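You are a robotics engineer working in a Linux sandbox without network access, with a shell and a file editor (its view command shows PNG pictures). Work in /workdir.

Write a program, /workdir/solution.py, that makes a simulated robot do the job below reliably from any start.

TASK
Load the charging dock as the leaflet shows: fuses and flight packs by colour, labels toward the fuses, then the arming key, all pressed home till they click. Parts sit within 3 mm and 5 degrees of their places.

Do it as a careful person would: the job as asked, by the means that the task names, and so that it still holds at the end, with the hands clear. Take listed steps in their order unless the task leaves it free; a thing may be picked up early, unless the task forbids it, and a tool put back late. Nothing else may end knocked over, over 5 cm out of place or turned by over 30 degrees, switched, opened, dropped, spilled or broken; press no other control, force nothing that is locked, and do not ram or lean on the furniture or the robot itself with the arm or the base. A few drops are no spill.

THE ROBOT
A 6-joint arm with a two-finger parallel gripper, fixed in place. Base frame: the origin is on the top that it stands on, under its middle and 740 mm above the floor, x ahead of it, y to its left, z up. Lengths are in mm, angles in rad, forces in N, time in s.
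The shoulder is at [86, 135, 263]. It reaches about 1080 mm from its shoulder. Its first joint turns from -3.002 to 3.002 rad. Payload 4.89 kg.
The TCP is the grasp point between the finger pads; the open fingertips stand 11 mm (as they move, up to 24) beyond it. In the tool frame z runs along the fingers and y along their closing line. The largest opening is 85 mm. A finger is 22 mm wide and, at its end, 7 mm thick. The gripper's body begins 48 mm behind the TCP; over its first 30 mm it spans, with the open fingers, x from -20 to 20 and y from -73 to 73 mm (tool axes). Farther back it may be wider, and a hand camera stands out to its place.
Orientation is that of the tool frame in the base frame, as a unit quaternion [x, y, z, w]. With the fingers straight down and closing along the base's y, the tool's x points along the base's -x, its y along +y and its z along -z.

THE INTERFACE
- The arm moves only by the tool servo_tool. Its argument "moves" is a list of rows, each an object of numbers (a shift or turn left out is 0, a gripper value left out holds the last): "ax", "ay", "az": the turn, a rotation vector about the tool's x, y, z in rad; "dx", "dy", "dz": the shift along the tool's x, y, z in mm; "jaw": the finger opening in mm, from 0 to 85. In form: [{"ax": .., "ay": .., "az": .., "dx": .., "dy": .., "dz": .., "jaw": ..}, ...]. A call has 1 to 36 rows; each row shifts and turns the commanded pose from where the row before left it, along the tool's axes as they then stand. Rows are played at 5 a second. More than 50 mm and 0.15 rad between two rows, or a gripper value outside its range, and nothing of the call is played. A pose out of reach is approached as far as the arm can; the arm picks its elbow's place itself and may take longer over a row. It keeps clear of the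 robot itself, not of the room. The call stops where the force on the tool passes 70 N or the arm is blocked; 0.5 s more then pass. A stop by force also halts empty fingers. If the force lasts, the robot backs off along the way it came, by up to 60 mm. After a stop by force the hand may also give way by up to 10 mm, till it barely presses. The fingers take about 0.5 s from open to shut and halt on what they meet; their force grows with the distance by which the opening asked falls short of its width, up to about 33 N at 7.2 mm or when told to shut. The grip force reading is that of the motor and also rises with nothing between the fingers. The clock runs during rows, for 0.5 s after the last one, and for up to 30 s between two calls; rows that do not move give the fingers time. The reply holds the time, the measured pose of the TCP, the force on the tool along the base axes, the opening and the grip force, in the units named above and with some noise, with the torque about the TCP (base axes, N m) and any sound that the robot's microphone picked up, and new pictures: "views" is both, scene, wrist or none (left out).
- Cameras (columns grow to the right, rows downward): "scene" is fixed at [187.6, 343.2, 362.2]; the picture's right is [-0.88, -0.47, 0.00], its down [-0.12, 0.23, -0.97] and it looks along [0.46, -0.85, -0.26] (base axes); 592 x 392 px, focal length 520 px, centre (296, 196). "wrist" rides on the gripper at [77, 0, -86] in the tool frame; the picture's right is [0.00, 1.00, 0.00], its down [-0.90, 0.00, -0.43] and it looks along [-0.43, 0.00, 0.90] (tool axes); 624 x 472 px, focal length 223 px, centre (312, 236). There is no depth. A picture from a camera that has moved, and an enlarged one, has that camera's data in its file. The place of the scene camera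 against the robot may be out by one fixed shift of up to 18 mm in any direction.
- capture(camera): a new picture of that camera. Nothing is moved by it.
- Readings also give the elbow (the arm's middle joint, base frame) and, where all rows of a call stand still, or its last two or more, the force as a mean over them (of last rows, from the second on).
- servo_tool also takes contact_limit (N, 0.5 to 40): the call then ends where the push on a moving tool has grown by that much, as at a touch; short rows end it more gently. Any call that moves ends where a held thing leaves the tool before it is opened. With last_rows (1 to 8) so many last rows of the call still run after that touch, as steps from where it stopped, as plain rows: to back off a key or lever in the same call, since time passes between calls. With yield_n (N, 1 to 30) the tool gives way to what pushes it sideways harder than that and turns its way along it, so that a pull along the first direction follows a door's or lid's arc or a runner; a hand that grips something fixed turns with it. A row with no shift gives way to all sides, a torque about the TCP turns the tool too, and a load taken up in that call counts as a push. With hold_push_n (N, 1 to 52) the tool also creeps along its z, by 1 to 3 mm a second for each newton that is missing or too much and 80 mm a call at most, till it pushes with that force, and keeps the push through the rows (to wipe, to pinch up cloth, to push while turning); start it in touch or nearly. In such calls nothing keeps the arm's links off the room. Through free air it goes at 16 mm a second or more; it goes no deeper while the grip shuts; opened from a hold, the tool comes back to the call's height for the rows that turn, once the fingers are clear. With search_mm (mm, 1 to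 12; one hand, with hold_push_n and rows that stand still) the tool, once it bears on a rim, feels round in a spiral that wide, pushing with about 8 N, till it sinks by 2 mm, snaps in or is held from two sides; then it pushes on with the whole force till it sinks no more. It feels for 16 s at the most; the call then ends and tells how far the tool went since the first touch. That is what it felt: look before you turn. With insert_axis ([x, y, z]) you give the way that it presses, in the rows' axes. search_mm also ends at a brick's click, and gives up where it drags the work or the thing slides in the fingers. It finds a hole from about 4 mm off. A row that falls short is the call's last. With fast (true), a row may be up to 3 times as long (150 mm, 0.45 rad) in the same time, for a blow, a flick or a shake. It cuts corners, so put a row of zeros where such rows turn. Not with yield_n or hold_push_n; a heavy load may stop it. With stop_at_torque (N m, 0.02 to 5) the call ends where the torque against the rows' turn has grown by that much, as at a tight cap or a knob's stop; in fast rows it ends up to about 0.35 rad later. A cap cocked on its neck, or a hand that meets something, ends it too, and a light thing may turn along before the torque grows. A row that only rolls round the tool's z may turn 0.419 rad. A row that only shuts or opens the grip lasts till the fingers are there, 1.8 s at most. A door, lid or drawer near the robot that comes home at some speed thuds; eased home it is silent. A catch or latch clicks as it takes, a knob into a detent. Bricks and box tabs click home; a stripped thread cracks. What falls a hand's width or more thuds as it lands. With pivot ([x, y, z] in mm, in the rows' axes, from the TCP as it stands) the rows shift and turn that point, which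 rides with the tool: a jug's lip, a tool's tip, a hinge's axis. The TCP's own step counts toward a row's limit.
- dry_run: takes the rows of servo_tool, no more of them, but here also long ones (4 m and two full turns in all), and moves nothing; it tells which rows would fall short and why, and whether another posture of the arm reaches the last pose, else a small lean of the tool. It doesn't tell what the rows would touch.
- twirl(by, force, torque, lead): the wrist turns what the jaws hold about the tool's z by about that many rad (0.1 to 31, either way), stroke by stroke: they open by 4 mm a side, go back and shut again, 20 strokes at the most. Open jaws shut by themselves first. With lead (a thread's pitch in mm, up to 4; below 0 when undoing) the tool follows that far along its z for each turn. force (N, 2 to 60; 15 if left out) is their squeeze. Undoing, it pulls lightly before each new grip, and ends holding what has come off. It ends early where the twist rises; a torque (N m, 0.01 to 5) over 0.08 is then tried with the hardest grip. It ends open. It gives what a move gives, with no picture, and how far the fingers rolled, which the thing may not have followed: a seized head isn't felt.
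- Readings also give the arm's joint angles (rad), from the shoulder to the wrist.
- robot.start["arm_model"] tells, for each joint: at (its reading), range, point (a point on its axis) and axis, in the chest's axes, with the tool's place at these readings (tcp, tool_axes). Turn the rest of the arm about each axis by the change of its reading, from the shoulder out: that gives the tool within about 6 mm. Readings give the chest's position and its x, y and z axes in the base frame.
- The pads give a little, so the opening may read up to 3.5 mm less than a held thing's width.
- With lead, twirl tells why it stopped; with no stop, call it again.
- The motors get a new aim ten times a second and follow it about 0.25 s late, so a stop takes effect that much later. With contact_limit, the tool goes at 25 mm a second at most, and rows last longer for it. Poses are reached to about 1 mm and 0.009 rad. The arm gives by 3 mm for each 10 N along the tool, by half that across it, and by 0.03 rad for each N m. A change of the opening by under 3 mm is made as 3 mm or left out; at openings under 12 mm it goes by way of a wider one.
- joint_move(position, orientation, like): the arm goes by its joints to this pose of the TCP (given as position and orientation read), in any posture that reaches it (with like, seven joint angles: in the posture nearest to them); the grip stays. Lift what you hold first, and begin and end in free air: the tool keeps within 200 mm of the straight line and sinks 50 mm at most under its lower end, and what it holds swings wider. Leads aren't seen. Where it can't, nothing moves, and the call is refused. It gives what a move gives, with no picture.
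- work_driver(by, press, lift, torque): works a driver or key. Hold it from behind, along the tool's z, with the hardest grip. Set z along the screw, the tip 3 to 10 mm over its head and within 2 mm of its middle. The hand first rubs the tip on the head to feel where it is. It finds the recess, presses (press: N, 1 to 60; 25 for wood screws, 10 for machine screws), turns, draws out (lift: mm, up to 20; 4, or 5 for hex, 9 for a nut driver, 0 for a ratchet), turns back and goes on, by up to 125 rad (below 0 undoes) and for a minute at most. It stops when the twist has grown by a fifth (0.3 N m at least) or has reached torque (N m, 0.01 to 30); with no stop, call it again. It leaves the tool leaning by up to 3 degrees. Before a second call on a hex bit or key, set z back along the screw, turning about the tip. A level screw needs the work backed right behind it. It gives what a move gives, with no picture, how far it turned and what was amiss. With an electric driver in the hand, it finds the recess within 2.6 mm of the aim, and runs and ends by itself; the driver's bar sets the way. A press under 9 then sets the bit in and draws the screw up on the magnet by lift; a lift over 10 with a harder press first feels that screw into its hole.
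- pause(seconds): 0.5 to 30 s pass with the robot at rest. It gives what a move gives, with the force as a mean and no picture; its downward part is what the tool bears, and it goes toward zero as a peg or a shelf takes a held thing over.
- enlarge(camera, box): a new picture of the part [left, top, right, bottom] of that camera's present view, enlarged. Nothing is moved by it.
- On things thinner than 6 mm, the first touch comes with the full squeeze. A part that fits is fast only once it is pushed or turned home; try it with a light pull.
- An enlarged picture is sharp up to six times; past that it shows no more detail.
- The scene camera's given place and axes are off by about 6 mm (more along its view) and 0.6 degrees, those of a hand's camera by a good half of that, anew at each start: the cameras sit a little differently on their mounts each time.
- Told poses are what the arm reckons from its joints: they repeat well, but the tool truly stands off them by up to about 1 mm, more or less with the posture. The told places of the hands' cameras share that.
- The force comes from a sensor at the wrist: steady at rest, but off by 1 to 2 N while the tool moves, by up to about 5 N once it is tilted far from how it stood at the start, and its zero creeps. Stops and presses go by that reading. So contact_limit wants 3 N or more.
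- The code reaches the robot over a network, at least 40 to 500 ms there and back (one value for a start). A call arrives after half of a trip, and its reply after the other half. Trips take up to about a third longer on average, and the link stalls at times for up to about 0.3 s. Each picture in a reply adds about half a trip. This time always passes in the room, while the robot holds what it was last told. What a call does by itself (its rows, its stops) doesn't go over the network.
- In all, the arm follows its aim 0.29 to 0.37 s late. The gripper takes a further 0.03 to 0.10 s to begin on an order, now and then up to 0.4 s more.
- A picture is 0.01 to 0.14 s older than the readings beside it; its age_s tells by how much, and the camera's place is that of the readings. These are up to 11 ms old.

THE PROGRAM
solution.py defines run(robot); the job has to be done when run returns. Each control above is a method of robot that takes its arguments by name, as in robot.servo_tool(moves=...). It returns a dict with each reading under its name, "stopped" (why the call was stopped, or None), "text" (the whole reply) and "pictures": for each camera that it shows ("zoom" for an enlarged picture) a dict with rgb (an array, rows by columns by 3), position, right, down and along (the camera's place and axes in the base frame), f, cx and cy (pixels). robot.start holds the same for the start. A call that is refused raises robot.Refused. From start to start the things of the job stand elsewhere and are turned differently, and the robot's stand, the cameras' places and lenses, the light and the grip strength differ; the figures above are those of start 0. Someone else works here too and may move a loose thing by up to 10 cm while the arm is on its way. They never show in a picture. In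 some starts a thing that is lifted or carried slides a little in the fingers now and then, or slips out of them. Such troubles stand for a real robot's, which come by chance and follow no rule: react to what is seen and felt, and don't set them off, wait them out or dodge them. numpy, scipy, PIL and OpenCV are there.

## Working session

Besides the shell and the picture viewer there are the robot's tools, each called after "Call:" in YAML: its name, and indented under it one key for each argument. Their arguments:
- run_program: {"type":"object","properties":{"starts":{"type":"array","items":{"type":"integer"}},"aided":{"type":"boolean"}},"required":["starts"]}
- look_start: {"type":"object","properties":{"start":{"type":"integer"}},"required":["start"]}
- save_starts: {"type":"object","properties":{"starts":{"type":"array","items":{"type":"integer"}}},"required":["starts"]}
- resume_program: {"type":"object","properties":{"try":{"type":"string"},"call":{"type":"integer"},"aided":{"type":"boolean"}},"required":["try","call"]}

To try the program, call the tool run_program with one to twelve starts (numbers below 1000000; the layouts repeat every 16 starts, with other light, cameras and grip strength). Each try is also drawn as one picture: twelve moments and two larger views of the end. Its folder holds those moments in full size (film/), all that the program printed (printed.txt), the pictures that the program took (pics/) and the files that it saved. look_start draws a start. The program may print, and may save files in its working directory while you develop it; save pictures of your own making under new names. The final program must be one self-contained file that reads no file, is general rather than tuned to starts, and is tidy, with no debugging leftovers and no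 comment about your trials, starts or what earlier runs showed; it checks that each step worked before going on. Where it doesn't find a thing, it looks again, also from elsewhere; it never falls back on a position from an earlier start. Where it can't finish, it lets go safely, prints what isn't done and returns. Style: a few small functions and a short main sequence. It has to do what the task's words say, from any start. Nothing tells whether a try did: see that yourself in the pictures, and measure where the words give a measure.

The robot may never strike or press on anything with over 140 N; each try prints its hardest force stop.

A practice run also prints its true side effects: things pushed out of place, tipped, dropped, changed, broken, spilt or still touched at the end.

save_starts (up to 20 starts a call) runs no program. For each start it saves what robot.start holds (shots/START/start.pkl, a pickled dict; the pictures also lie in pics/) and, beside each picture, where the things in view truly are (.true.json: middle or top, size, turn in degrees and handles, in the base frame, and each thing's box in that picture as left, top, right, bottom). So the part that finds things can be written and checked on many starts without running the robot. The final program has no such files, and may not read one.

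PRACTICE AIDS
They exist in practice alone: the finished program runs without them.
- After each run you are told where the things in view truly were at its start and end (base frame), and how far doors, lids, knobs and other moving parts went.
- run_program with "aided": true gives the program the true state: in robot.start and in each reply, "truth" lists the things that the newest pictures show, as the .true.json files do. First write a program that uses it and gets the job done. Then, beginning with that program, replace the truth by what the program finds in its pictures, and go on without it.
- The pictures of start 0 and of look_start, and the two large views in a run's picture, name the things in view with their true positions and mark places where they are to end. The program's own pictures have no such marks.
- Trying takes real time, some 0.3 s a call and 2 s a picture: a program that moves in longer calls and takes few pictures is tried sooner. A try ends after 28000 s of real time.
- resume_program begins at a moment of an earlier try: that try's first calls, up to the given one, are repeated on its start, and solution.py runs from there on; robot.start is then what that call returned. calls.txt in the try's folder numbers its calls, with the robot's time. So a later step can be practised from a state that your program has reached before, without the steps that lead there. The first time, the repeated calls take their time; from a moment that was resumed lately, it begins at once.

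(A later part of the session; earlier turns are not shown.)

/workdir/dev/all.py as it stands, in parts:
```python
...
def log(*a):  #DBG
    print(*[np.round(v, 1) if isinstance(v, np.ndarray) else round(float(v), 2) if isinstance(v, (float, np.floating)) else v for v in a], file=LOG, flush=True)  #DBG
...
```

View /tmp/m.png

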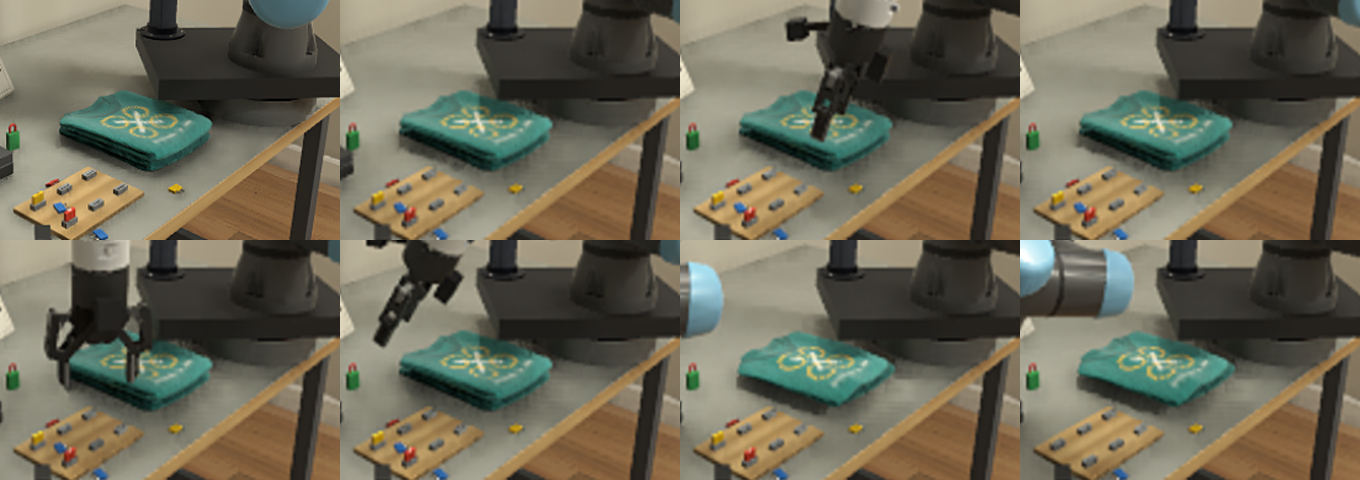

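```bash
cd /workdir && python3 - <<'E'
import re,glob,numpy as np
np.set_printoptions(precision=1,suppress=True,linewidth=200)
res={g:[] for g in (0,0.3,0.5,0.7)}
for f in sorted(glob.glob('runs/017_start*/log.txt')):
    v=np.array([[float(x) for x in m.split()] for m in re.findall(r'seated True \[([^\]]*)\]',open(f).read())])
    if not len(v): continue
    print(f[9:16],'x',v[:,0],'y',v[:,1])
    for g in res:
        b=np.zeros(2)
        for o in v[:,:2]: res[g].append(o-b); b+=g*(o-b)
for g,r in res.items(): print(g,np.sqrt((np.array(r)**2).mean(0)).round(2).tolist())
E
```

```text
start48 x [ 0.7  0.9  1.   0.3  0.3  0.6  0.4  0.6  0.3 -0.5  0.9  0.1  0.5] y [ 1.8 -0.2  0.6  0.4  0.4  0.4 -0.6 -0.8 -0.6 -0.9 -0.3 -0.8 -1.7]
start49 x [ 0.2  0.   0.2 -0.  -0.  -0.3  0.4  0.8 -0.2  0.2  0.3 -0.5  0.8] y [0.9 0.8 0.1 0.7 0.2 0.3 1.4 0.9 1.  0.8 0.7 0.1 0.1]
start53 x [-0.4 -0.7 -1.2 -0.1 -0.  -1.1 -1.1 -1.  -1.1 -0.5 -0.9 -0.8  0.2] y [ 0.5 -0.   0.9  0.4  0.1  0.9  0.1  0.5  0.5  0.7  0.6  0.9  0.3]
start55 x [ 0.1  0.1 -0.4 -0.1 -0.1  0.  -0.4 -0.2 -0.5 -0.7 -0.2 -0.9 -0.7] y [ 1.8 -1.6  1.2  1.1  0.5  0.5 -0.  -0.3 -0.2 -0.1 -0.3 -0.6 -2.9]
start56 x [ 0.2  0.4  0.1  0.8  0.3  0.5  0.6 -0.3 -0.1  0.5  0.4  0.2  0.9] y [ 1.4  0.4  0.4  0.   1.4 -0.2 -0.5 -0.1 -0.7 -0.2 -0.   0.  -1.7]
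start57 x [-0.1 -0.1 -0.3 -0.2 -0.3  0.2  0.5  0.3 -0.   0.4  0.7] y [ 0.5  0.3  0.2 -0.2 -0.1  0.   0.9  0.6  0.   0.2 -0.4]
start58 x [-0.   0.2 -0.3  0.4  0.5 -0.3 -0.2 -0.1  1.  -0.1 -0.1  0. ] y [-1.6 -1.  -1.5 -2.2 -0.6  0.   0.1  0.1 -0.1  0.3  0.5  0.3]
start59 x [0.3 1.3 0.5 1.2 0.9 0.2 1.4 1.4 0.7 0.8 1.3 0.5 1.1] y [ 0.3 -0.   0.4 -0.2  0.6 -0.4 -0.3 -0.6 -0.5 -0.5 -0.3 -0.1 -0.4]
start60 x [-0.2 -0.2 -0.2  0.2 -0.3 -0.1  0.1  0.2  0.3  0.6  1.1  0.6] y [-0.3 -0.3  0.6  0.5  0.1 -0.3 -0.3 -0.  -0.2  0.2 -0.4 -0.9]
start62 x [ 0.5 -0.2  0.6  0.1 -0.1 -0.1  0.1  0.2  0.4  0.1  0.3 -0.1  0.2] y [-0.1 -0.7  0.5  0.7 -0.4 -0.2 -0.3 -0.1  0.2 -0.6  0.2  0.3 -2.2]
start63 x [ 0.   0.3  0.5 -0.1  0.1  0.1  0.5 -0.3 -0.6  0.5 -0.1  0.5  0.1] y [-0.3 -0.2  0.3  0.3  0.1  0.5 -0.7 -0.5 -0.2 -0.6  0.3  0.3 -0.4]
0 [0.54, 0.73]
0.3 [0.41, 0.68]
0.5 [0.43, 0.69]
0.7 [0.45, 0.71]
```

```bash
cd /workdir && wc -l src/*.py solution.py && cat src/a_geometry.py
```

```text
   219 src/a_geometry.py
   375 src/b_vision.py
   157 src/c_arm.py
   300 src/d_plan.py
   180 src/e_survey.py
   229 src/f_actions.py
  1460 solution.py
  2920 total
"""Load the charging dock: six fuses, six flight packs, then the arming key.

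Poses are 4x4 matrices in the base frame (mm). A part's own frame lies in the middle of its
coloured body and is parallel to the dock's frame once the part is home. The dock's frame lies
in the middle of its top: x runs from channel 1 to the key, y from the fuses to the packs.
"""
from collections import Counter
from contextlib import suppress
from dataclasses import dataclass, field, replace
from functools import lru_cache, partial
from itertools import product

import cv2
import numpy as np
from scipy import ndimage
from scipy.optimize import least_squares, minimize
from scipy.spatial.distance import cdist
from scipy.spatial.transform import Rotation

X, Y, UP = np.eye(3)

# The arm and the hand.
SHOULDER = np.array([60.0, 0.0, 263.0])
SIDE_STEP, WRIST_STEP, TOOL_LENGTH = 134.0, 100.0, 242.0
SPAN_RANGE, ROLL_LIMIT = (170.0, 810.0), 2.95
PAD_HALF_WIDTH = 11.0
GIVE = 0.15
CAMERA = np.array([[0, -0.9029, -0.4299, 77], [1, 0, 0, 0], [0, -0.4299, 0.9029, -86], [0, 0, 0, 1]])

# The dock and the fuse board.
COLOURS = ("blue", "red", "yellow")
DOCK_HALF, DOCK_HEIGHT = np.array([130.0, 62.0]), 36.0
CHANNEL_X = -105.4 + 36.0 * np.arange(6)
KEY_X, SOCKET_Y, BAY_Y = 111.6, -32.0, 26.0
PATCHES = np.array([[x, -7.0, 13.6, 14.1] for x in CHANNEL_X] + [[KEY_X, -3.0, 10.05, 8.05]])
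SOCKET_HALF, SOCKET_HEIGHT = np.array([11.5, 4.75]), 8.0
PACK_THICKNESS, EDGE_RADIUS = {"blue": 19.0, "red": 15.0, "yellow": 23.0}, 0.7
BOARD_HALF, BOARD_HEIGHT = np.array([80.0, 55.0]), 8.0
HOLDERS = list(product((-55.0, 0.0, 55.0), (-30.0, 30.0)))
DEPTH = {"fuse": 7.0, "pack": 13.7, "key": 14.0}
LEAST_DEPTH = {"fuse": 7.0, "pack": 10.0, "key": 10.0}
FULL_PUSH = 28.0

# Heights over the table that clear all parts, and the leaflet too.
AIRSPACE, SKY = 75.0, 280.0


def log(*a):  #DBG
    print(*[np.round(v, 1) if isinstance(v, np.ndarray) else round(float(v), 2) if isinstance(v, (float, np.floating)) else v for v in a], file=LOG, flush=True)  #DBG
import sys; LOG = sys.stdout; np.set_printoptions(suppress=True, linewidth=200)  #DBG
class Trouble(Exception):
    """A step did not work out."""


# ---------------------------------------------------------------- geometry

def unit(v):
    return v / np.linalg.norm(v, axis=-1, keepdims=True)


def turn(axis, angle):
    return Rotation.from_rotvec(np.asarray(axis) * np.asarray(angle)[..., None]).as_matrix()


def pose(axes=np.eye(3), place=(0, 0, 0)):
    axes, place = np.asarray(axes), np.asarray(place)
    result = np.zeros(np.broadcast_shapes(axes.shape[:-2], place.shape[:-1]) + (4, 4))
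    result[..., :3, :3], result[..., :3, 3], result[..., 3, 3] = axes, place, 1
    return result


def nudge(change):
    """A small shift (mm) and turn (hundredths of a rad) as a pose."""
    return pose(cv2.Rodrigues(np.asarray(change[3:6], float) / 100)[0], change[:3])


def carry(frame, points):
    """Points of a frame (or of a stack of frames) in the outer frame."""
    return np.asarray(points) @ np.swapaxes(frame[..., :3, :3], -1, -2) + frame[..., None, :3, 3]


def raised(frame, height):
    return pose(frame[..., :3, :3], frame[..., :3, 3] + np.asarray(height)[..., None] * UP)


def angle_between(a, b):
    trace = (a[..., :3, :3] * b[..., :3, :3]).sum((-1, -2))
    return np.arccos(np.clip((trace - 1) / 2, -1, 1))


def distance(a, b):
    """How far apart two poses are, with a hundredth of a rad counted as 2 mm."""
    return np.linalg.norm((a - b)[..., :3, 3], axis=-1) + 200 * angle_between(a, b)


def corners(low, high):
    return np.array(list(product(*zip(low, high))), float)


def lattice(low, high, step):
    ticks = [np.linspace(a, b, int(np.ceil(abs(b - a) / step)) + 1) for a, b in zip(low, high)]
    return np.stack(np.meshgrid(*ticks, indexing="ij"), -1).reshape(-1, len(ticks))


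def outward(point):
    """The level direction from the robot to a point."""
    return unit((point - SHOULDER) * [1, 1, 0])


# ---------------------------------------------------------------- the robot's shape

def fingertip(width):
    """How far the fingertips stand beyond the TCP at this opening."""
    return np.sqrt(57.15 ** 2 - (width / 2 - 5.3) ** 2) - 32.7


def hand_points(width):
    """Points on the hand's outline in the tool frame; the upper ones keep a margin."""
    finger = [lattice((-11, 0, 0), (11, 7, 0), 3.5), lattice((-11, 0, -6.5), (11, 13.3, -6.5), 5.5)]
    finger += [lattice((x, 0, -3), (x, 7, -3), 7) for x in (-11, 11)]
    for back, half, out in ((11, 11, 13.3), (17, 11, 13.3), (24, 16, 15), (33, 18, 33), (45, 21, 39),
                            (60, 23, 52), (78, 24, 66)):
        finger.append(lattice((-half, 0, -back), (half, min(out, 78 - width / 2), -back), 12))
    finger = np.vstack(finger) + [0, width / 2, fingertip(width)]
    ring = 46 * turn(UP, np.arange(12) * np.pi / 6)[:, :, 0]
    return np.vstack([finger, finger * [1, -1, 1], *(ring - UP * z for z in range(75, 310, 33)),
                      lattice((-56, -24, -130), (-56, 24, -76), 14),
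                      lattice((60, -21, -86), (60, 21, -86), 14), lattice((73, -21, -78), (73, 21, -78), 14),
                      lattice((86, -21, -72), (86, 21, -72), 14), lattice((96, -21, -85), (96, 21, -85), 14),
                      lattice((107, -21, -98), (107, 21, -98), 14)])


def wrist_axes(place, along):
    """The wrist's middle, the normal of the arm's plane and the fifth joint's axis."""
    wrist = place - TOOL_LENGTH * along
    offset = wrist - SHOULDER
    radius = np.maximum(np.hypot(offset[..., 0], offset[..., 1]), SIDE_STEP)
    heading = np.arctan2(offset[..., 1], offset[..., 0]) - np.arcsin(SIDE_STEP / radius)
    normal = np.stack([-np.sin(heading), np.cos(heading), 0 * heading], -1)
    return wrist, normal, unit(np.cross(along, normal))


def roll_of(tools):
    """The last joint's angle at these tool poses."""
    fifth = wrist_axes(tools[..., :3, 3], tools[..., :3, 2])[2]
    return np.arctan2((fifth * tools[..., :3, 1]).sum(-1), -(fifth * tools[..., :3, 0]).sum(-1))


def tool_pose(place, along, roll):
    """The tool pose with its fingers along a direction and the last joint at an angle."""
    x_axis = (turn(along, roll) @ -wrist_axes(place, along)[2][..., None])[..., 0]
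    return pose(np.stack([x_axis, np.cross(along, x_axis), along], -1), place)


def arm_shape(tools):
    """The distance that the elbow has to span for these tool poses, and points under the wrist and the forearm."""
    wrist, normal, fifth = wrist_axes(tools[..., :3, 3], tools[..., :3, 2])
    second = wrist - WRIST_STEP * fifth
    first = second - SIDE_STEP * normal
    ahead = ((first - SHOULDER) * np.cross(normal, UP)).sum(-1)
    span = np.where(ahead < SPAN_RANGE[0], ahead, np.linalg.norm(first - SHOULDER, axis=-1))
    joints = np.stack([second, (first + second) / 2, first, first - 25 * normal, first + 110 * unit(SHOULDER - first)], -2)
    underside = np.array([[0, 0, -60], [52, 0, -40], [-52, 0, -40], [0, 52, -40], [0, -52, -40]])
    return span, (joints[..., None, :] + underside).reshape(span.shape + (25, 3))


def in_reach(tools):
    """Whether the arm can take these tool poses, without folding the hand in toward its own forearm."""
    span, along = arm_shape(tools)[0], tools[..., :3, 2]
    fold = -(along * wrist_axes(tools[..., :3, 3], along)[1]).sum(-1)
    return ((span > SPAN_RANGE[0]) & (span < SPAN_RANGE[1]) & (abs(roll_of(tools)) < ROLL_LIMIT) &
            (fold < np.where(span < 320, 0.45, 0.76)))


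class Relief:
    """A map of how high things stand, with one cell to a square millimetre."""
    SIZE = 1400

    @classmethod
    def level(cls, height):
        return cls(np.zeros(2), np.full((cls.SIZE, cls.SIZE), height, np.float32))

    def __init__(self, origin, heights):
        self.origin, self.heights, self.widened = origin, heights, {0: heights}

    def at(self, points, margin=0):
        """The greatest height within a margin around each point."""
        if margin not in self.widened:
            self.widened[margin] = cv2.dilate(self.heights, disc(margin))
        cells = np.clip(np.rint(points[..., :2] - self.origin), 0, self.SIZE - 1).astype(np.intp)
        return self.widened[margin][cells[..., 1], cells[..., 0]]

    def above(self, height):
        """The same map with nothing lower than a height."""
        return Relief(self.origin, np.maximum(self.heights, np.float32(height)))

    def add(self, points):
        """Enter the convex body around these points."""
        inside = cover(points, self.origin, self.heights.shape)
        self.heights[inside] = np.maximum(self.heights[inside], points[:, 2].max())

    def depth(self, points, margin=0):
        return (self.at(points, margin) - points[..., 2]).max(-1)

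    def lift_needed(self, tools, width, margin=0):
        """How far each tool pose has to rise to be clear; infinite where it is out of reach."""
        lift = np.maximum(self.depth(carry(tools, hand_points(width)), margin), self.depth(arm_shape(tools)[1]))
        return np.where(in_reach(tools), lift, np.inf)


def disc(radius):
    return cv2.getStructuringElement(cv2.MORPH_ELLIPSE, (2 * radius + 1, 2 * radius + 1))


def cover(points, origin, shape):
    """The cells of a map that lie under the convex body around these points."""
    inside = np.zeros(shape, np.uint8)
    cv2.fillConvexPoly(inside, cv2.convexHull(np.int32((points[:, :2] - origin) * 16)), 1, shift=4)
    return inside > 0
```

```bash
cd /workdir && cat src/b_vision.py
```

```text
# ---------------------------------------------------------------- pictures

def tint(rgb, colour):
    """How strongly each pixel has this colour: about 0.6 on a part, 0 on anything grey."""
    r, g, b = np.moveaxis(rgb, -1, 0)
    top = np.maximum(np.maximum(r, g), b) + 20
    if colour == "blue":
        return np.minimum(b - r, 2 * (b - g)) / top
    if colour == "red":
        return (r - g - abs(g - b)) / top
    if colour == "green":
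        return 1.2 * np.minimum(g - r, 2 * (g - b)) / top
    warmth = (np.minimum(r, g) - b) / top
    if colour == "wood":
        return np.clip(warmth / np.where(top > 250, 0.08, 0.16), 0, 1)
    redness = np.maximum((r - g) / top, np.where(top > 250, 0.16, 0.03))
    return np.maximum(1.55 * warmth - 2 * redness, 0)


class View:
    """A picture with its camera's pose, corrected by the error found for the camera's mount."""

    def __init__(self, picture, white, mount=np.zeros(6)):
        left, _, right = np.linalg.svd(np.column_stack([picture[k] for k in ("right", "down", "along")]))
        self.told = pose(left @ right, picture["position"])
        self.f, self.centre = picture["f"], np.array([picture["cx"], picture["cy"]]) - 0.5
        self.rgb = cv2.GaussianBlur(picture["rgb"].astype(np.float32), (0, 0), 0.6) / np.float32(white)
        self.tint = lru_cache(None)(partial(tint, self.rgb))
        self.correct(mount)

    def correct(self, mount):
        self.frame = self.told @ nudge(mount)
        self.place = self.frame[:3, 3]

    def blobs(self, colour, solid=0.0):
        """The middles and the areas of the spots of this colour that fill a share of their hulls."""
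        mask, found = np.uint8(self.tint(colour) > 0.2), []
        for contour in cv2.findContours(mask, cv2.RETR_EXTERNAL, cv2.CHAIN_APPROX_NONE)[0]:
            if len(contour) >= 6:
                hull = cv2.fillConvexPoly(np.zeros_like(mask), cv2.convexHull(contour), 1) > 0
                if mask[hull].mean() > solid:
                    found.append([*np.argwhere(hull).mean(0)[::-1], hull.sum()])
        found = np.reshape(found, (-1, 3))
        return found[:, :2], found[:, 2]

    def project(self, points):
        local = (points - self.place) @ self.frame[:3, :3]
        return self.centre + self.f * local[..., :2] / np.maximum(local[..., 2:], 1.0)

    def rays(self, pixels):
        """The rays through these pixels, each one unit deep."""
        flat = (pixels - self.centre) / self.f
        return np.concatenate([flat, np.ones_like(flat[..., :1])], -1) @ self.frame[:3, :3].T

    def on_level(self, pixels, height):
        rays = self.rays(pixels)
        return self.place + rays * (height - self.place[2]) / np.minimum(rays[..., 2:], -1e-3)

    def pixel_size(self, point):
        return (point - self.place) @ self.frame[:3, 2] / self.f

    def sample(self, image, points, outside=0.0):
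        """A one-channel image's values at these points."""
        pixels = self.project(points)
        return ndimage.map_coordinates(image, [pixels[..., 1], pixels[..., 0]], float, order=1, cval=outside)


def white_of(picture):
    """The camera's colour cast, from the greyish pixels of a picture."""
    rgb = picture["rgb"].reshape(-1, 3).astype(float)
    top = rgb.max(1)
    greys = rgb[(top - rgb.min(1) < 0.22 * top) & (top > 60) & (top < 245)]
    return np.median(greys / greys.mean(1, keepdims=True), 0) if len(greys) else np.ones(3)


# ---------------------------------------------------------------- finding the dock

def level_pose(x, y, z, heading):
    return pose(turn(UP, heading), np.stack([x, y, z], -1))


def dock_in(view, height=DOCK_HEIGHT, slack=170):
    """The dock's frame and its channels' colours, if the picture shows its whole row of patches."""
    ends = view.on_level(view.blobs("green")[0], view.place[2] - 1) - view.place
    others = np.vstack([view.blobs(colour)[0] for colour in COLOURS])
    others = view.on_level(others, view.place[2] - 1) - view.place
    guesses = []
    for step in PATCHES[6, :2] - PATCHES[:6, :2]:
        span = (ends[:, None] - others).reshape(-1, 3)
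        scale = np.linalg.norm(step) / (np.linalg.norm(span, axis=1, keepdims=True) + 1e-9)
        end = view.place + np.repeat(ends, len(others), axis=0) * scale
        heading = np.arctan2(span[:, 1], span[:, 0]) - np.arctan2(step[1], step[0])
        frames = level_pose(*end.T, heading) @ pose(place=[*-PATCHES[6, :2], 0])
        guesses.append(frames[abs(end[:, 2] - height) < slack])
    guesses = np.concatenate(guesses)
    if not len(guesses):
        return None
    spots = PATCHES[:, None, :2] + PATCHES[:, None, 2:] * lattice((-0.65, -0.65), (0.65, 0.65), 0.65)
    spots = carry(guesses, np.pad(spots.reshape(-1, 2), ((0, 0), (0, 1)))).reshape(-1, 7, 9, 3)
    tints = np.stack([view.sample(view.tint(c), spots).mean(-1) for c in COLOURS + ("green",)], -1)
    fit = np.column_stack([tints[:, :6, :3].max(-1), tints[:, 6, 3]])
    best = (fit.mean(1) + fit.min(1)).argmax()
    if fit[best].min() < 0.12 or fit[best].mean() < 0.25:
        return None
    return guesses[best], [COLOURS[i] for i in tints[best, :6, :3].argmax(-1)]


def patch_edges(view, dock, slack=14):
    """Pixels on the patches' edges, with the points and normals in the dock's frame that they match."""
    chroma = view.rgb.max(-1) - view.rgb.min(-1)
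    points, normals = [], []
    for patch, side, share in product(PATCHES, (X, -X, Y, -Y), (-0.6, -0.2, 0.2, 0.6)):
        points.append([*patch[:2] + patch[2:] * (side + share * np.cross(UP, side))[:2], 0])
        normals.append(side)
    points, normals = np.array(points), np.array(normals)

    def across(spots):
        return view.sample(chroma, carry(dock, spots), np.nan)

    shifts = lattice((-slack, -slack, 0), (slack, slack, 0), 1)[:, None]
    contrast = np.nan_to_num(across(shifts + points - 1.5 * normals) - across(shifts + points + 1.5 * normals))
    middle = points + shifts[np.clip(contrast, -40, 40).sum(1).argmax()]
    profile = across(middle[:, None] + normals[:, None] * np.linspace(-3, 3, 25)[:, None])
    inner, outer = profile[:, :5].max(1), profile[:, -3:].mean(1)
    with np.errstate(invalid="ignore", divide="ignore"):
        level = (profile - outer[:, None]) / (inner - outer)[:, None]
        last = 24 - (level[:, ::-1] > 0.5).argmax(1).clip(1, 24)
        before, after = np.take_along_axis(level, np.column_stack([last, last + 1]), 1).T
        offset = (last + (before - 0.5) / (before - after)) / 4 - 3
        good = (inner > 35) & (outer < 0.3 * inner) & (abs(offset) < 2)
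    return view.project(carry(dock, (middle + normals * offset[:, None])[good])), points[good], normals[good]


def fit_dock(views, edges, dock, mount=None):
    """The dock's frame that best explains the edges, and each picture's typical miss in mm.

    Given a first guess for the error of the camera's mount, it fits that as well."""
    def misses(values):
        frame = level_pose(*values[:4])
        for view in views if mount is not None else ():
            view.correct(values[4:])
        return [((view.on_level(pixels, values[2]) - carry(frame, points)) * (normals @ frame[:3, :3].T)).sum(1)
                for view, (pixels, points, normals) in zip(views, edges)]

    def cost(values):
        prior = 0.1 * (values[4:] / [4, 4, 4, 0.6, 0.6, 0.6]) if mount is not None else []
        return np.concatenate([*misses(values), prior])

    first = [*dock[:3, 3], np.arctan2(dock[1, 0], dock[0, 0]), *(() if mount is None else mount)]
    values = least_squares(cost, first, loss="soft_l1", f_scale=0.2, x_scale="jac").x
    return level_pose(*values[:4]), values[4:], [np.median(abs(m)) if len(m) > 20 else np.inf for m in misses(values)]


# ---------------------------------------------------------------- finding the parts

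SIGNS = corners(-np.ones(3), np.ones(3))
RESTS = np.stack([np.eye(3), turn(X, np.pi / 2), turn(Y, np.pi / 2)])


@dataclass(eq=False)
class Part:
    kind: str
    colour: str
    frame: np.ndarray
    planes: np.ndarray = field(default_factory=lambda: np.zeros((0, 6)))

    @property
    def half(self):
        """Half the size of the coloured body."""
        if self.kind == "pack":
            return np.array([PACK_THICKNESS[self.colour] / 2, 15.0, 25.0])
        return np.array([9.45, 2.5, 6.15] if self.kind == "fuse" else [5.0, 10.4, 13.9])

    @property
    def bounds(self):
        """The corners of the whole part: with a fuse's blades, a pack's cap or the key's ring."""
        below, above = {"fuse": (7, 0), "pack": (0, 8), "key": (0, 14)}[self.kind]
        return -self.half - below * UP, self.half + above * UP

    @property
    def place(self):
        return self.frame[:3, 3]

    @property
    def corners(self):
        return carry(self.frame, corners(*self.bounds))

    @property
    def span(self):
        """The width of a window that shows the whole part, even if it lies a little off."""
        return 2.7 * np.linalg.norm(self.half) + 12


def sightings(views, colour, table):
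    """Places near the table where spots of a colour line up, with their sizes, best first."""
    spots = [(i, view.place, view.rays(middle), np.sqrt(area) / view.f)
             for i, view in enumerate(views) for middle, area in zip(*view.blobs(colour, 0.7))]
    spots = [spot for spot in spots if unit(spot[2])[2] < -0.4]
    if not spots:
        return
    owner, origin, ray, angle = map(np.array, zip(*spots))
    depth = (table + np.arange(2, 71, 3) - origin[:, 2:]) / ray[:, 2:]
    size = angle * depth[:, 4] / np.sqrt(np.linalg.norm(ray, axis=1))
    places = (origin[:, None] + depth[..., None] * ray[:, None]).reshape(-1, 3)
    along = places @ unit(ray).T - (origin * unit(ray)).sum(1)
    miss = cdist(places, origin, "sqeuclidean") - along ** 2
    votes = np.maximum(1 - miss / (2 + 0.35 * np.minimum(size, 40)) ** 2, 0)
    while True:
        per_view = np.stack([votes[:, owner == i].max(1, initial=0) for i in range(len(views))], 1)
        best = per_view.sum(1).argmax()
        if per_view[best].sum() < 1.7:
            return
        used = votes[best] > 0
        yield places[best], np.percentile(size[used], 75)
        votes[:, used] = 0


def outline(view, part):
    """Planes through the camera that touch the part's coloured spot, as rows of (normal, camera)."""
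    reach, step = part.span / 2, 0.25
    ray = part.place - view.place
    side = unit(np.cross(ray, view.frame[:3, 1]))
    axes = np.stack([side, np.cross(unit(ray), side)])
    ticks = np.arange(-reach, reach, step)
    window = np.stack(np.meshgrid(ticks, ticks), -1)
    image = view.sample(view.tint(part.colour), part.place + window @ axes)
    core = np.linalg.norm(window, axis=-1) < 0.55 * np.linalg.norm(part.half)
    if (image[core] > 0.2).sum() * step ** 2 < 12:
        return np.zeros((0, 6))
    labels = ndimage.label(image > 0.15)[0]
    spot = window[np.isin(labels, labels[core & (labels > 0)])]
    outwards = turn(UP, np.arange(24) * np.pi / 12)[:, :2, 0]
    extent = (spot @ outwards.T).max(0) + step / 3
    normals = unit(outwards @ axes - extent[:, None] * ray / (ray @ ray))
    return np.hstack([normals, np.tile(view.place, (24, 1))])


def overhang(part, frames, planes):
    """How far the part's coloured body, at each of these poses, reaches beyond each plane.

    A face that is seen at a flat angle may lose its colour, so it hardly counts."""
    normals = planes[:, :3] @ frames[..., :3, :3]
    cameras = (planes[:, 3:] - frames[..., None, :3, 3]) @ frames[..., :3, :3]
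    reach = normals @ (SIGNS * (part.half - EDGE_RADIUS)).T + EDGE_RADIUS - (normals * cameras).sum(-1)[..., None]
    facing = (cameras[..., None, :] * SIGNS - part.half) / np.linalg.norm(cameras, axis=-1)[..., None, None]
    if part.kind == "pack":
        facing[..., SIGNS[:, 2] > 0, 2] = -1
        facing[..., 1] *= 0.7
    facing = facing.max(-1)
    whole = np.where(facing > 0, reach, -30).max(-1)
    sure = np.where(facing > (0.3 if part.kind == "pack" else 0.55), reach, -30).max(-1)
    return 0.6 * np.clip(0, sure, whole) + 0.4 * np.minimum(whole, 1.0)


def misfit(errors):
    return np.minimum(abs(errors), 2.0).mean(-1)


def refine(part, planes, free):
    """The part's pose that fits the planes best, with these of its six freedoms, and the misfit in mm."""
    def moved(values):
        change = nudge(np.eye(6)[:, free] @ values)
        return pose(change[:3, :3] @ part.frame[:3, :3], part.place + change[:3, 3])

    values = least_squares(lambda v: overhang(part, moved(v), planes), np.zeros(len(free)),
                           loss="cauchy", f_scale=0.3, ftol=1e-4).x
    return moved(values), misfit(overhang(part, moved(values), planes))


def fit_part(part, views):
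    """Set the part's pose from its outlines in the pictures; gives the misfit in mm."""
    planes = part.planes = np.vstack([outline(view, part) for view in views])
    if len(planes) < 48:
        return np.inf
    frames = pose((turn(UP, np.arange(24) * np.pi / 12)[:, None] @ RESTS).reshape(-1, 3, 3), part.place)
    for _ in range(6):
        errors = overhang(part, frames, planes)
        weighted = planes[:, :3].T / (1 + abs(errors))[:, None]
        frames[:, :3, 3] -= np.linalg.solve(weighted @ planes[:, :3], weighted @ errors[..., None])[..., 0]
    scores = misfit(overhang(part, frames, planes)).reshape(24, 3)
    level, tilted = [], []
    for rest in range(3):
        trial = Part(part.kind, part.colour, frames[3 * scores[:, rest].argmin() + rest])
        level.append(refine(trial, planes, [0, 1, 2, 5]))
        tilted.append(refine(trial, planes, range(6)))
    level, tilted = (min(fits, key=lambda fit: fit[1]) for fits in (level, tilted))
    part.frame, score = tilted if tilted[1] < 0.75 * level[1] - 0.04 else level
    return score


def marks(part, view):
    """How well a picture shows the blades, the ring, or the cap and label where the part's pose has them."""
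    def colours(low, high):
        points = carry(part.frame, lattice(low, high, 1.5))
        return np.array([view.sample(view.rgb[..., i], points).mean() for i in range(3)])

    if part.kind == "key":
        return tint(colours((0, -2, 24), (0, 2, 26)), "red")
    if part.kind == "fuse":
        edges = [((x, 0, -12), (x, 0, -8), X) for x in (-7.25, -2.25, 2.25, 7.25)]
        edges += [((x - 1.5, 0, -13), (x + 1.5, 0, -13), UP) for x in (-4.75, 4.75)]
        steps = []
        for start, end, across in edges:
            profile = np.array([colours(start + d * across, end + d * across) for d in np.linspace(-1.2, 1.2, 9)])
            steps.append(abs(profile[2:] - profile[:-2]).max() / (profile.max() + 20))
        return 10 * np.mean(sorted(steps)[:3])
    facing = max(-unit(view.place - part.place) @ part.frame[:3, 1] - 0.2, 0)
    label = facing * (0.17 - tint(colours((-3, -15, -10), (3, -15, 10)), part.colour))
    return 10 * label - colours((-4, -8, 29), (4, 8, 31)).max() / 100


def orient(part, views, ground):
    """Of the four poses that give the same outline, choose the one that its marks and its footing show."""
    def score(frame):
        trial = Part(part.kind, part.colour, frame)
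        gap = abs(trial.corners[:, 2].min() - ground) * (abs(frame[2, 2]) > 0.8)
        return np.mean([marks(trial, view) for view in views]) - max(gap - 3, 0)

    part.frame = max((part.frame @ pose(turn(axis, np.pi)) for axis in (0 * X, X, Y, UP)), key=score)


def slide_of(view, part, closing):
    """How far the far edge of a held part is seen beyond where its pose has it, in mm."""
    across = unit(np.cross(closing, part.place - view.place))
    body = carry(part.frame, corners(-part.half, part.half))
    body -= np.outer((body - part.place) @ closing, closing)
    edge, steps = body[(unit(body - view.place) @ across).argmax()], np.arange(-8, 8.1, 0.2)
    strip = np.linspace(-0.7, 0.7, 9)[:, None] * closing * (abs(closing @ part.frame[:3, :3]) @ part.half)
    points = edge + steps[:, None, None] * across + strip
    rgb = np.median(np.stack([view.sample(view.rgb[..., i], points) for i in range(3)], -1), 1)
    inner, outer = tint(rgb[:-4], part.colour), tint(rgb[4:], part.colour)
    jump = np.linalg.norm(np.log((rgb[4:] + 20) / (rgb[:-4] + 20)), axis=1)
    score = np.clip(5 * inner - 0.25, 0, 1) * (np.minimum(jump, 0.5) + np.clip(inner - outer, -0.3, 0.3))
    return steps[2:-2][(score * (1 - 0.04 * abs(steps[2:-2]))).argmax()]


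def board_in(views, middle, table):
    """The frame of the wooden fuse board's top, or None."""
    ticks = np.arange(-420, 420, 3.0)
    flat = np.stack(np.meshgrid(ticks, ticks), -1)
    cells = np.dstack([flat + middle[:2], np.full(flat.shape[:2], table + BOARD_HEIGHT)])
    woods = [np.where(np.arange(len(view.rgb))[:, None] < view.centre[1] + 20, view.tint("wood"), np.nan)
             for view in views]
    layers = np.array([view.sample(wood, cells, np.nan) for view, wood in zip(views, woods)])
    mosaic = np.nansum(layers, 0) / np.maximum(np.isfinite(layers).sum(0), 1)
    window = lattice((-111, -111), (111, 111), 3).reshape(75, 75, 2)[..., ::-1]
    found = []
    for heading in np.arange(0, np.pi, 0.06):
        beyond = (abs(window @ turn(UP, heading)[:2, :2]) - BOARD_HALF).max(-1)
        inside, around = beyond < 0, (beyond > 2) & (beyond < 12)
        match = cv2.filter2D(mosaic, -1, inside / inside.sum() - 3 * around / around.sum())
        match[np.linalg.norm(flat, axis=-1) > 380] = 0
        found.append((match.max(), *cells.reshape(-1, 3)[match.argmax(), :2], heading))
    score, *first = max(found)
    log('board score', round(score, 2))  #DBG
    if score < 0.25:
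        return None
    normals = np.repeat([X, -X, Y, -Y], 25, axis=0)
    rim = (normals + np.cross(UP, normals) * np.tile(np.linspace(-0.9, 0.9, 25), 4)[:, None]) * [*BOARD_HALF, 0]

    def contrast(values, width):
        frame = level_pose(*values[:2], table + BOARD_HEIGHT, values[2] / 60)
        points, outwards = carry(frame, rim), normals @ frame[:3, :3].T
        return sum(np.nansum((((points - view.place) * outwards).sum(1) > 0) *
                             (view.sample(wood, points - width * outwards, np.nan) -
                              view.sample(wood, points + width * outwards, np.nan)))
                   for view, wood in zip(views, woods))

    values = np.array(first) * [1, 1, 60]
    for width in (3.0, 1.0):
        values = minimize(lambda v: -contrast(v, width), values, method="Nelder-Mead",
                          options={"initial_simplex": values + 2 * np.eye(4, 3), "xatol": 0.05, "fatol": 1}).x
    return level_pose(*values[:2], table + BOARD_HEIGHT, values[2] / 60)
```

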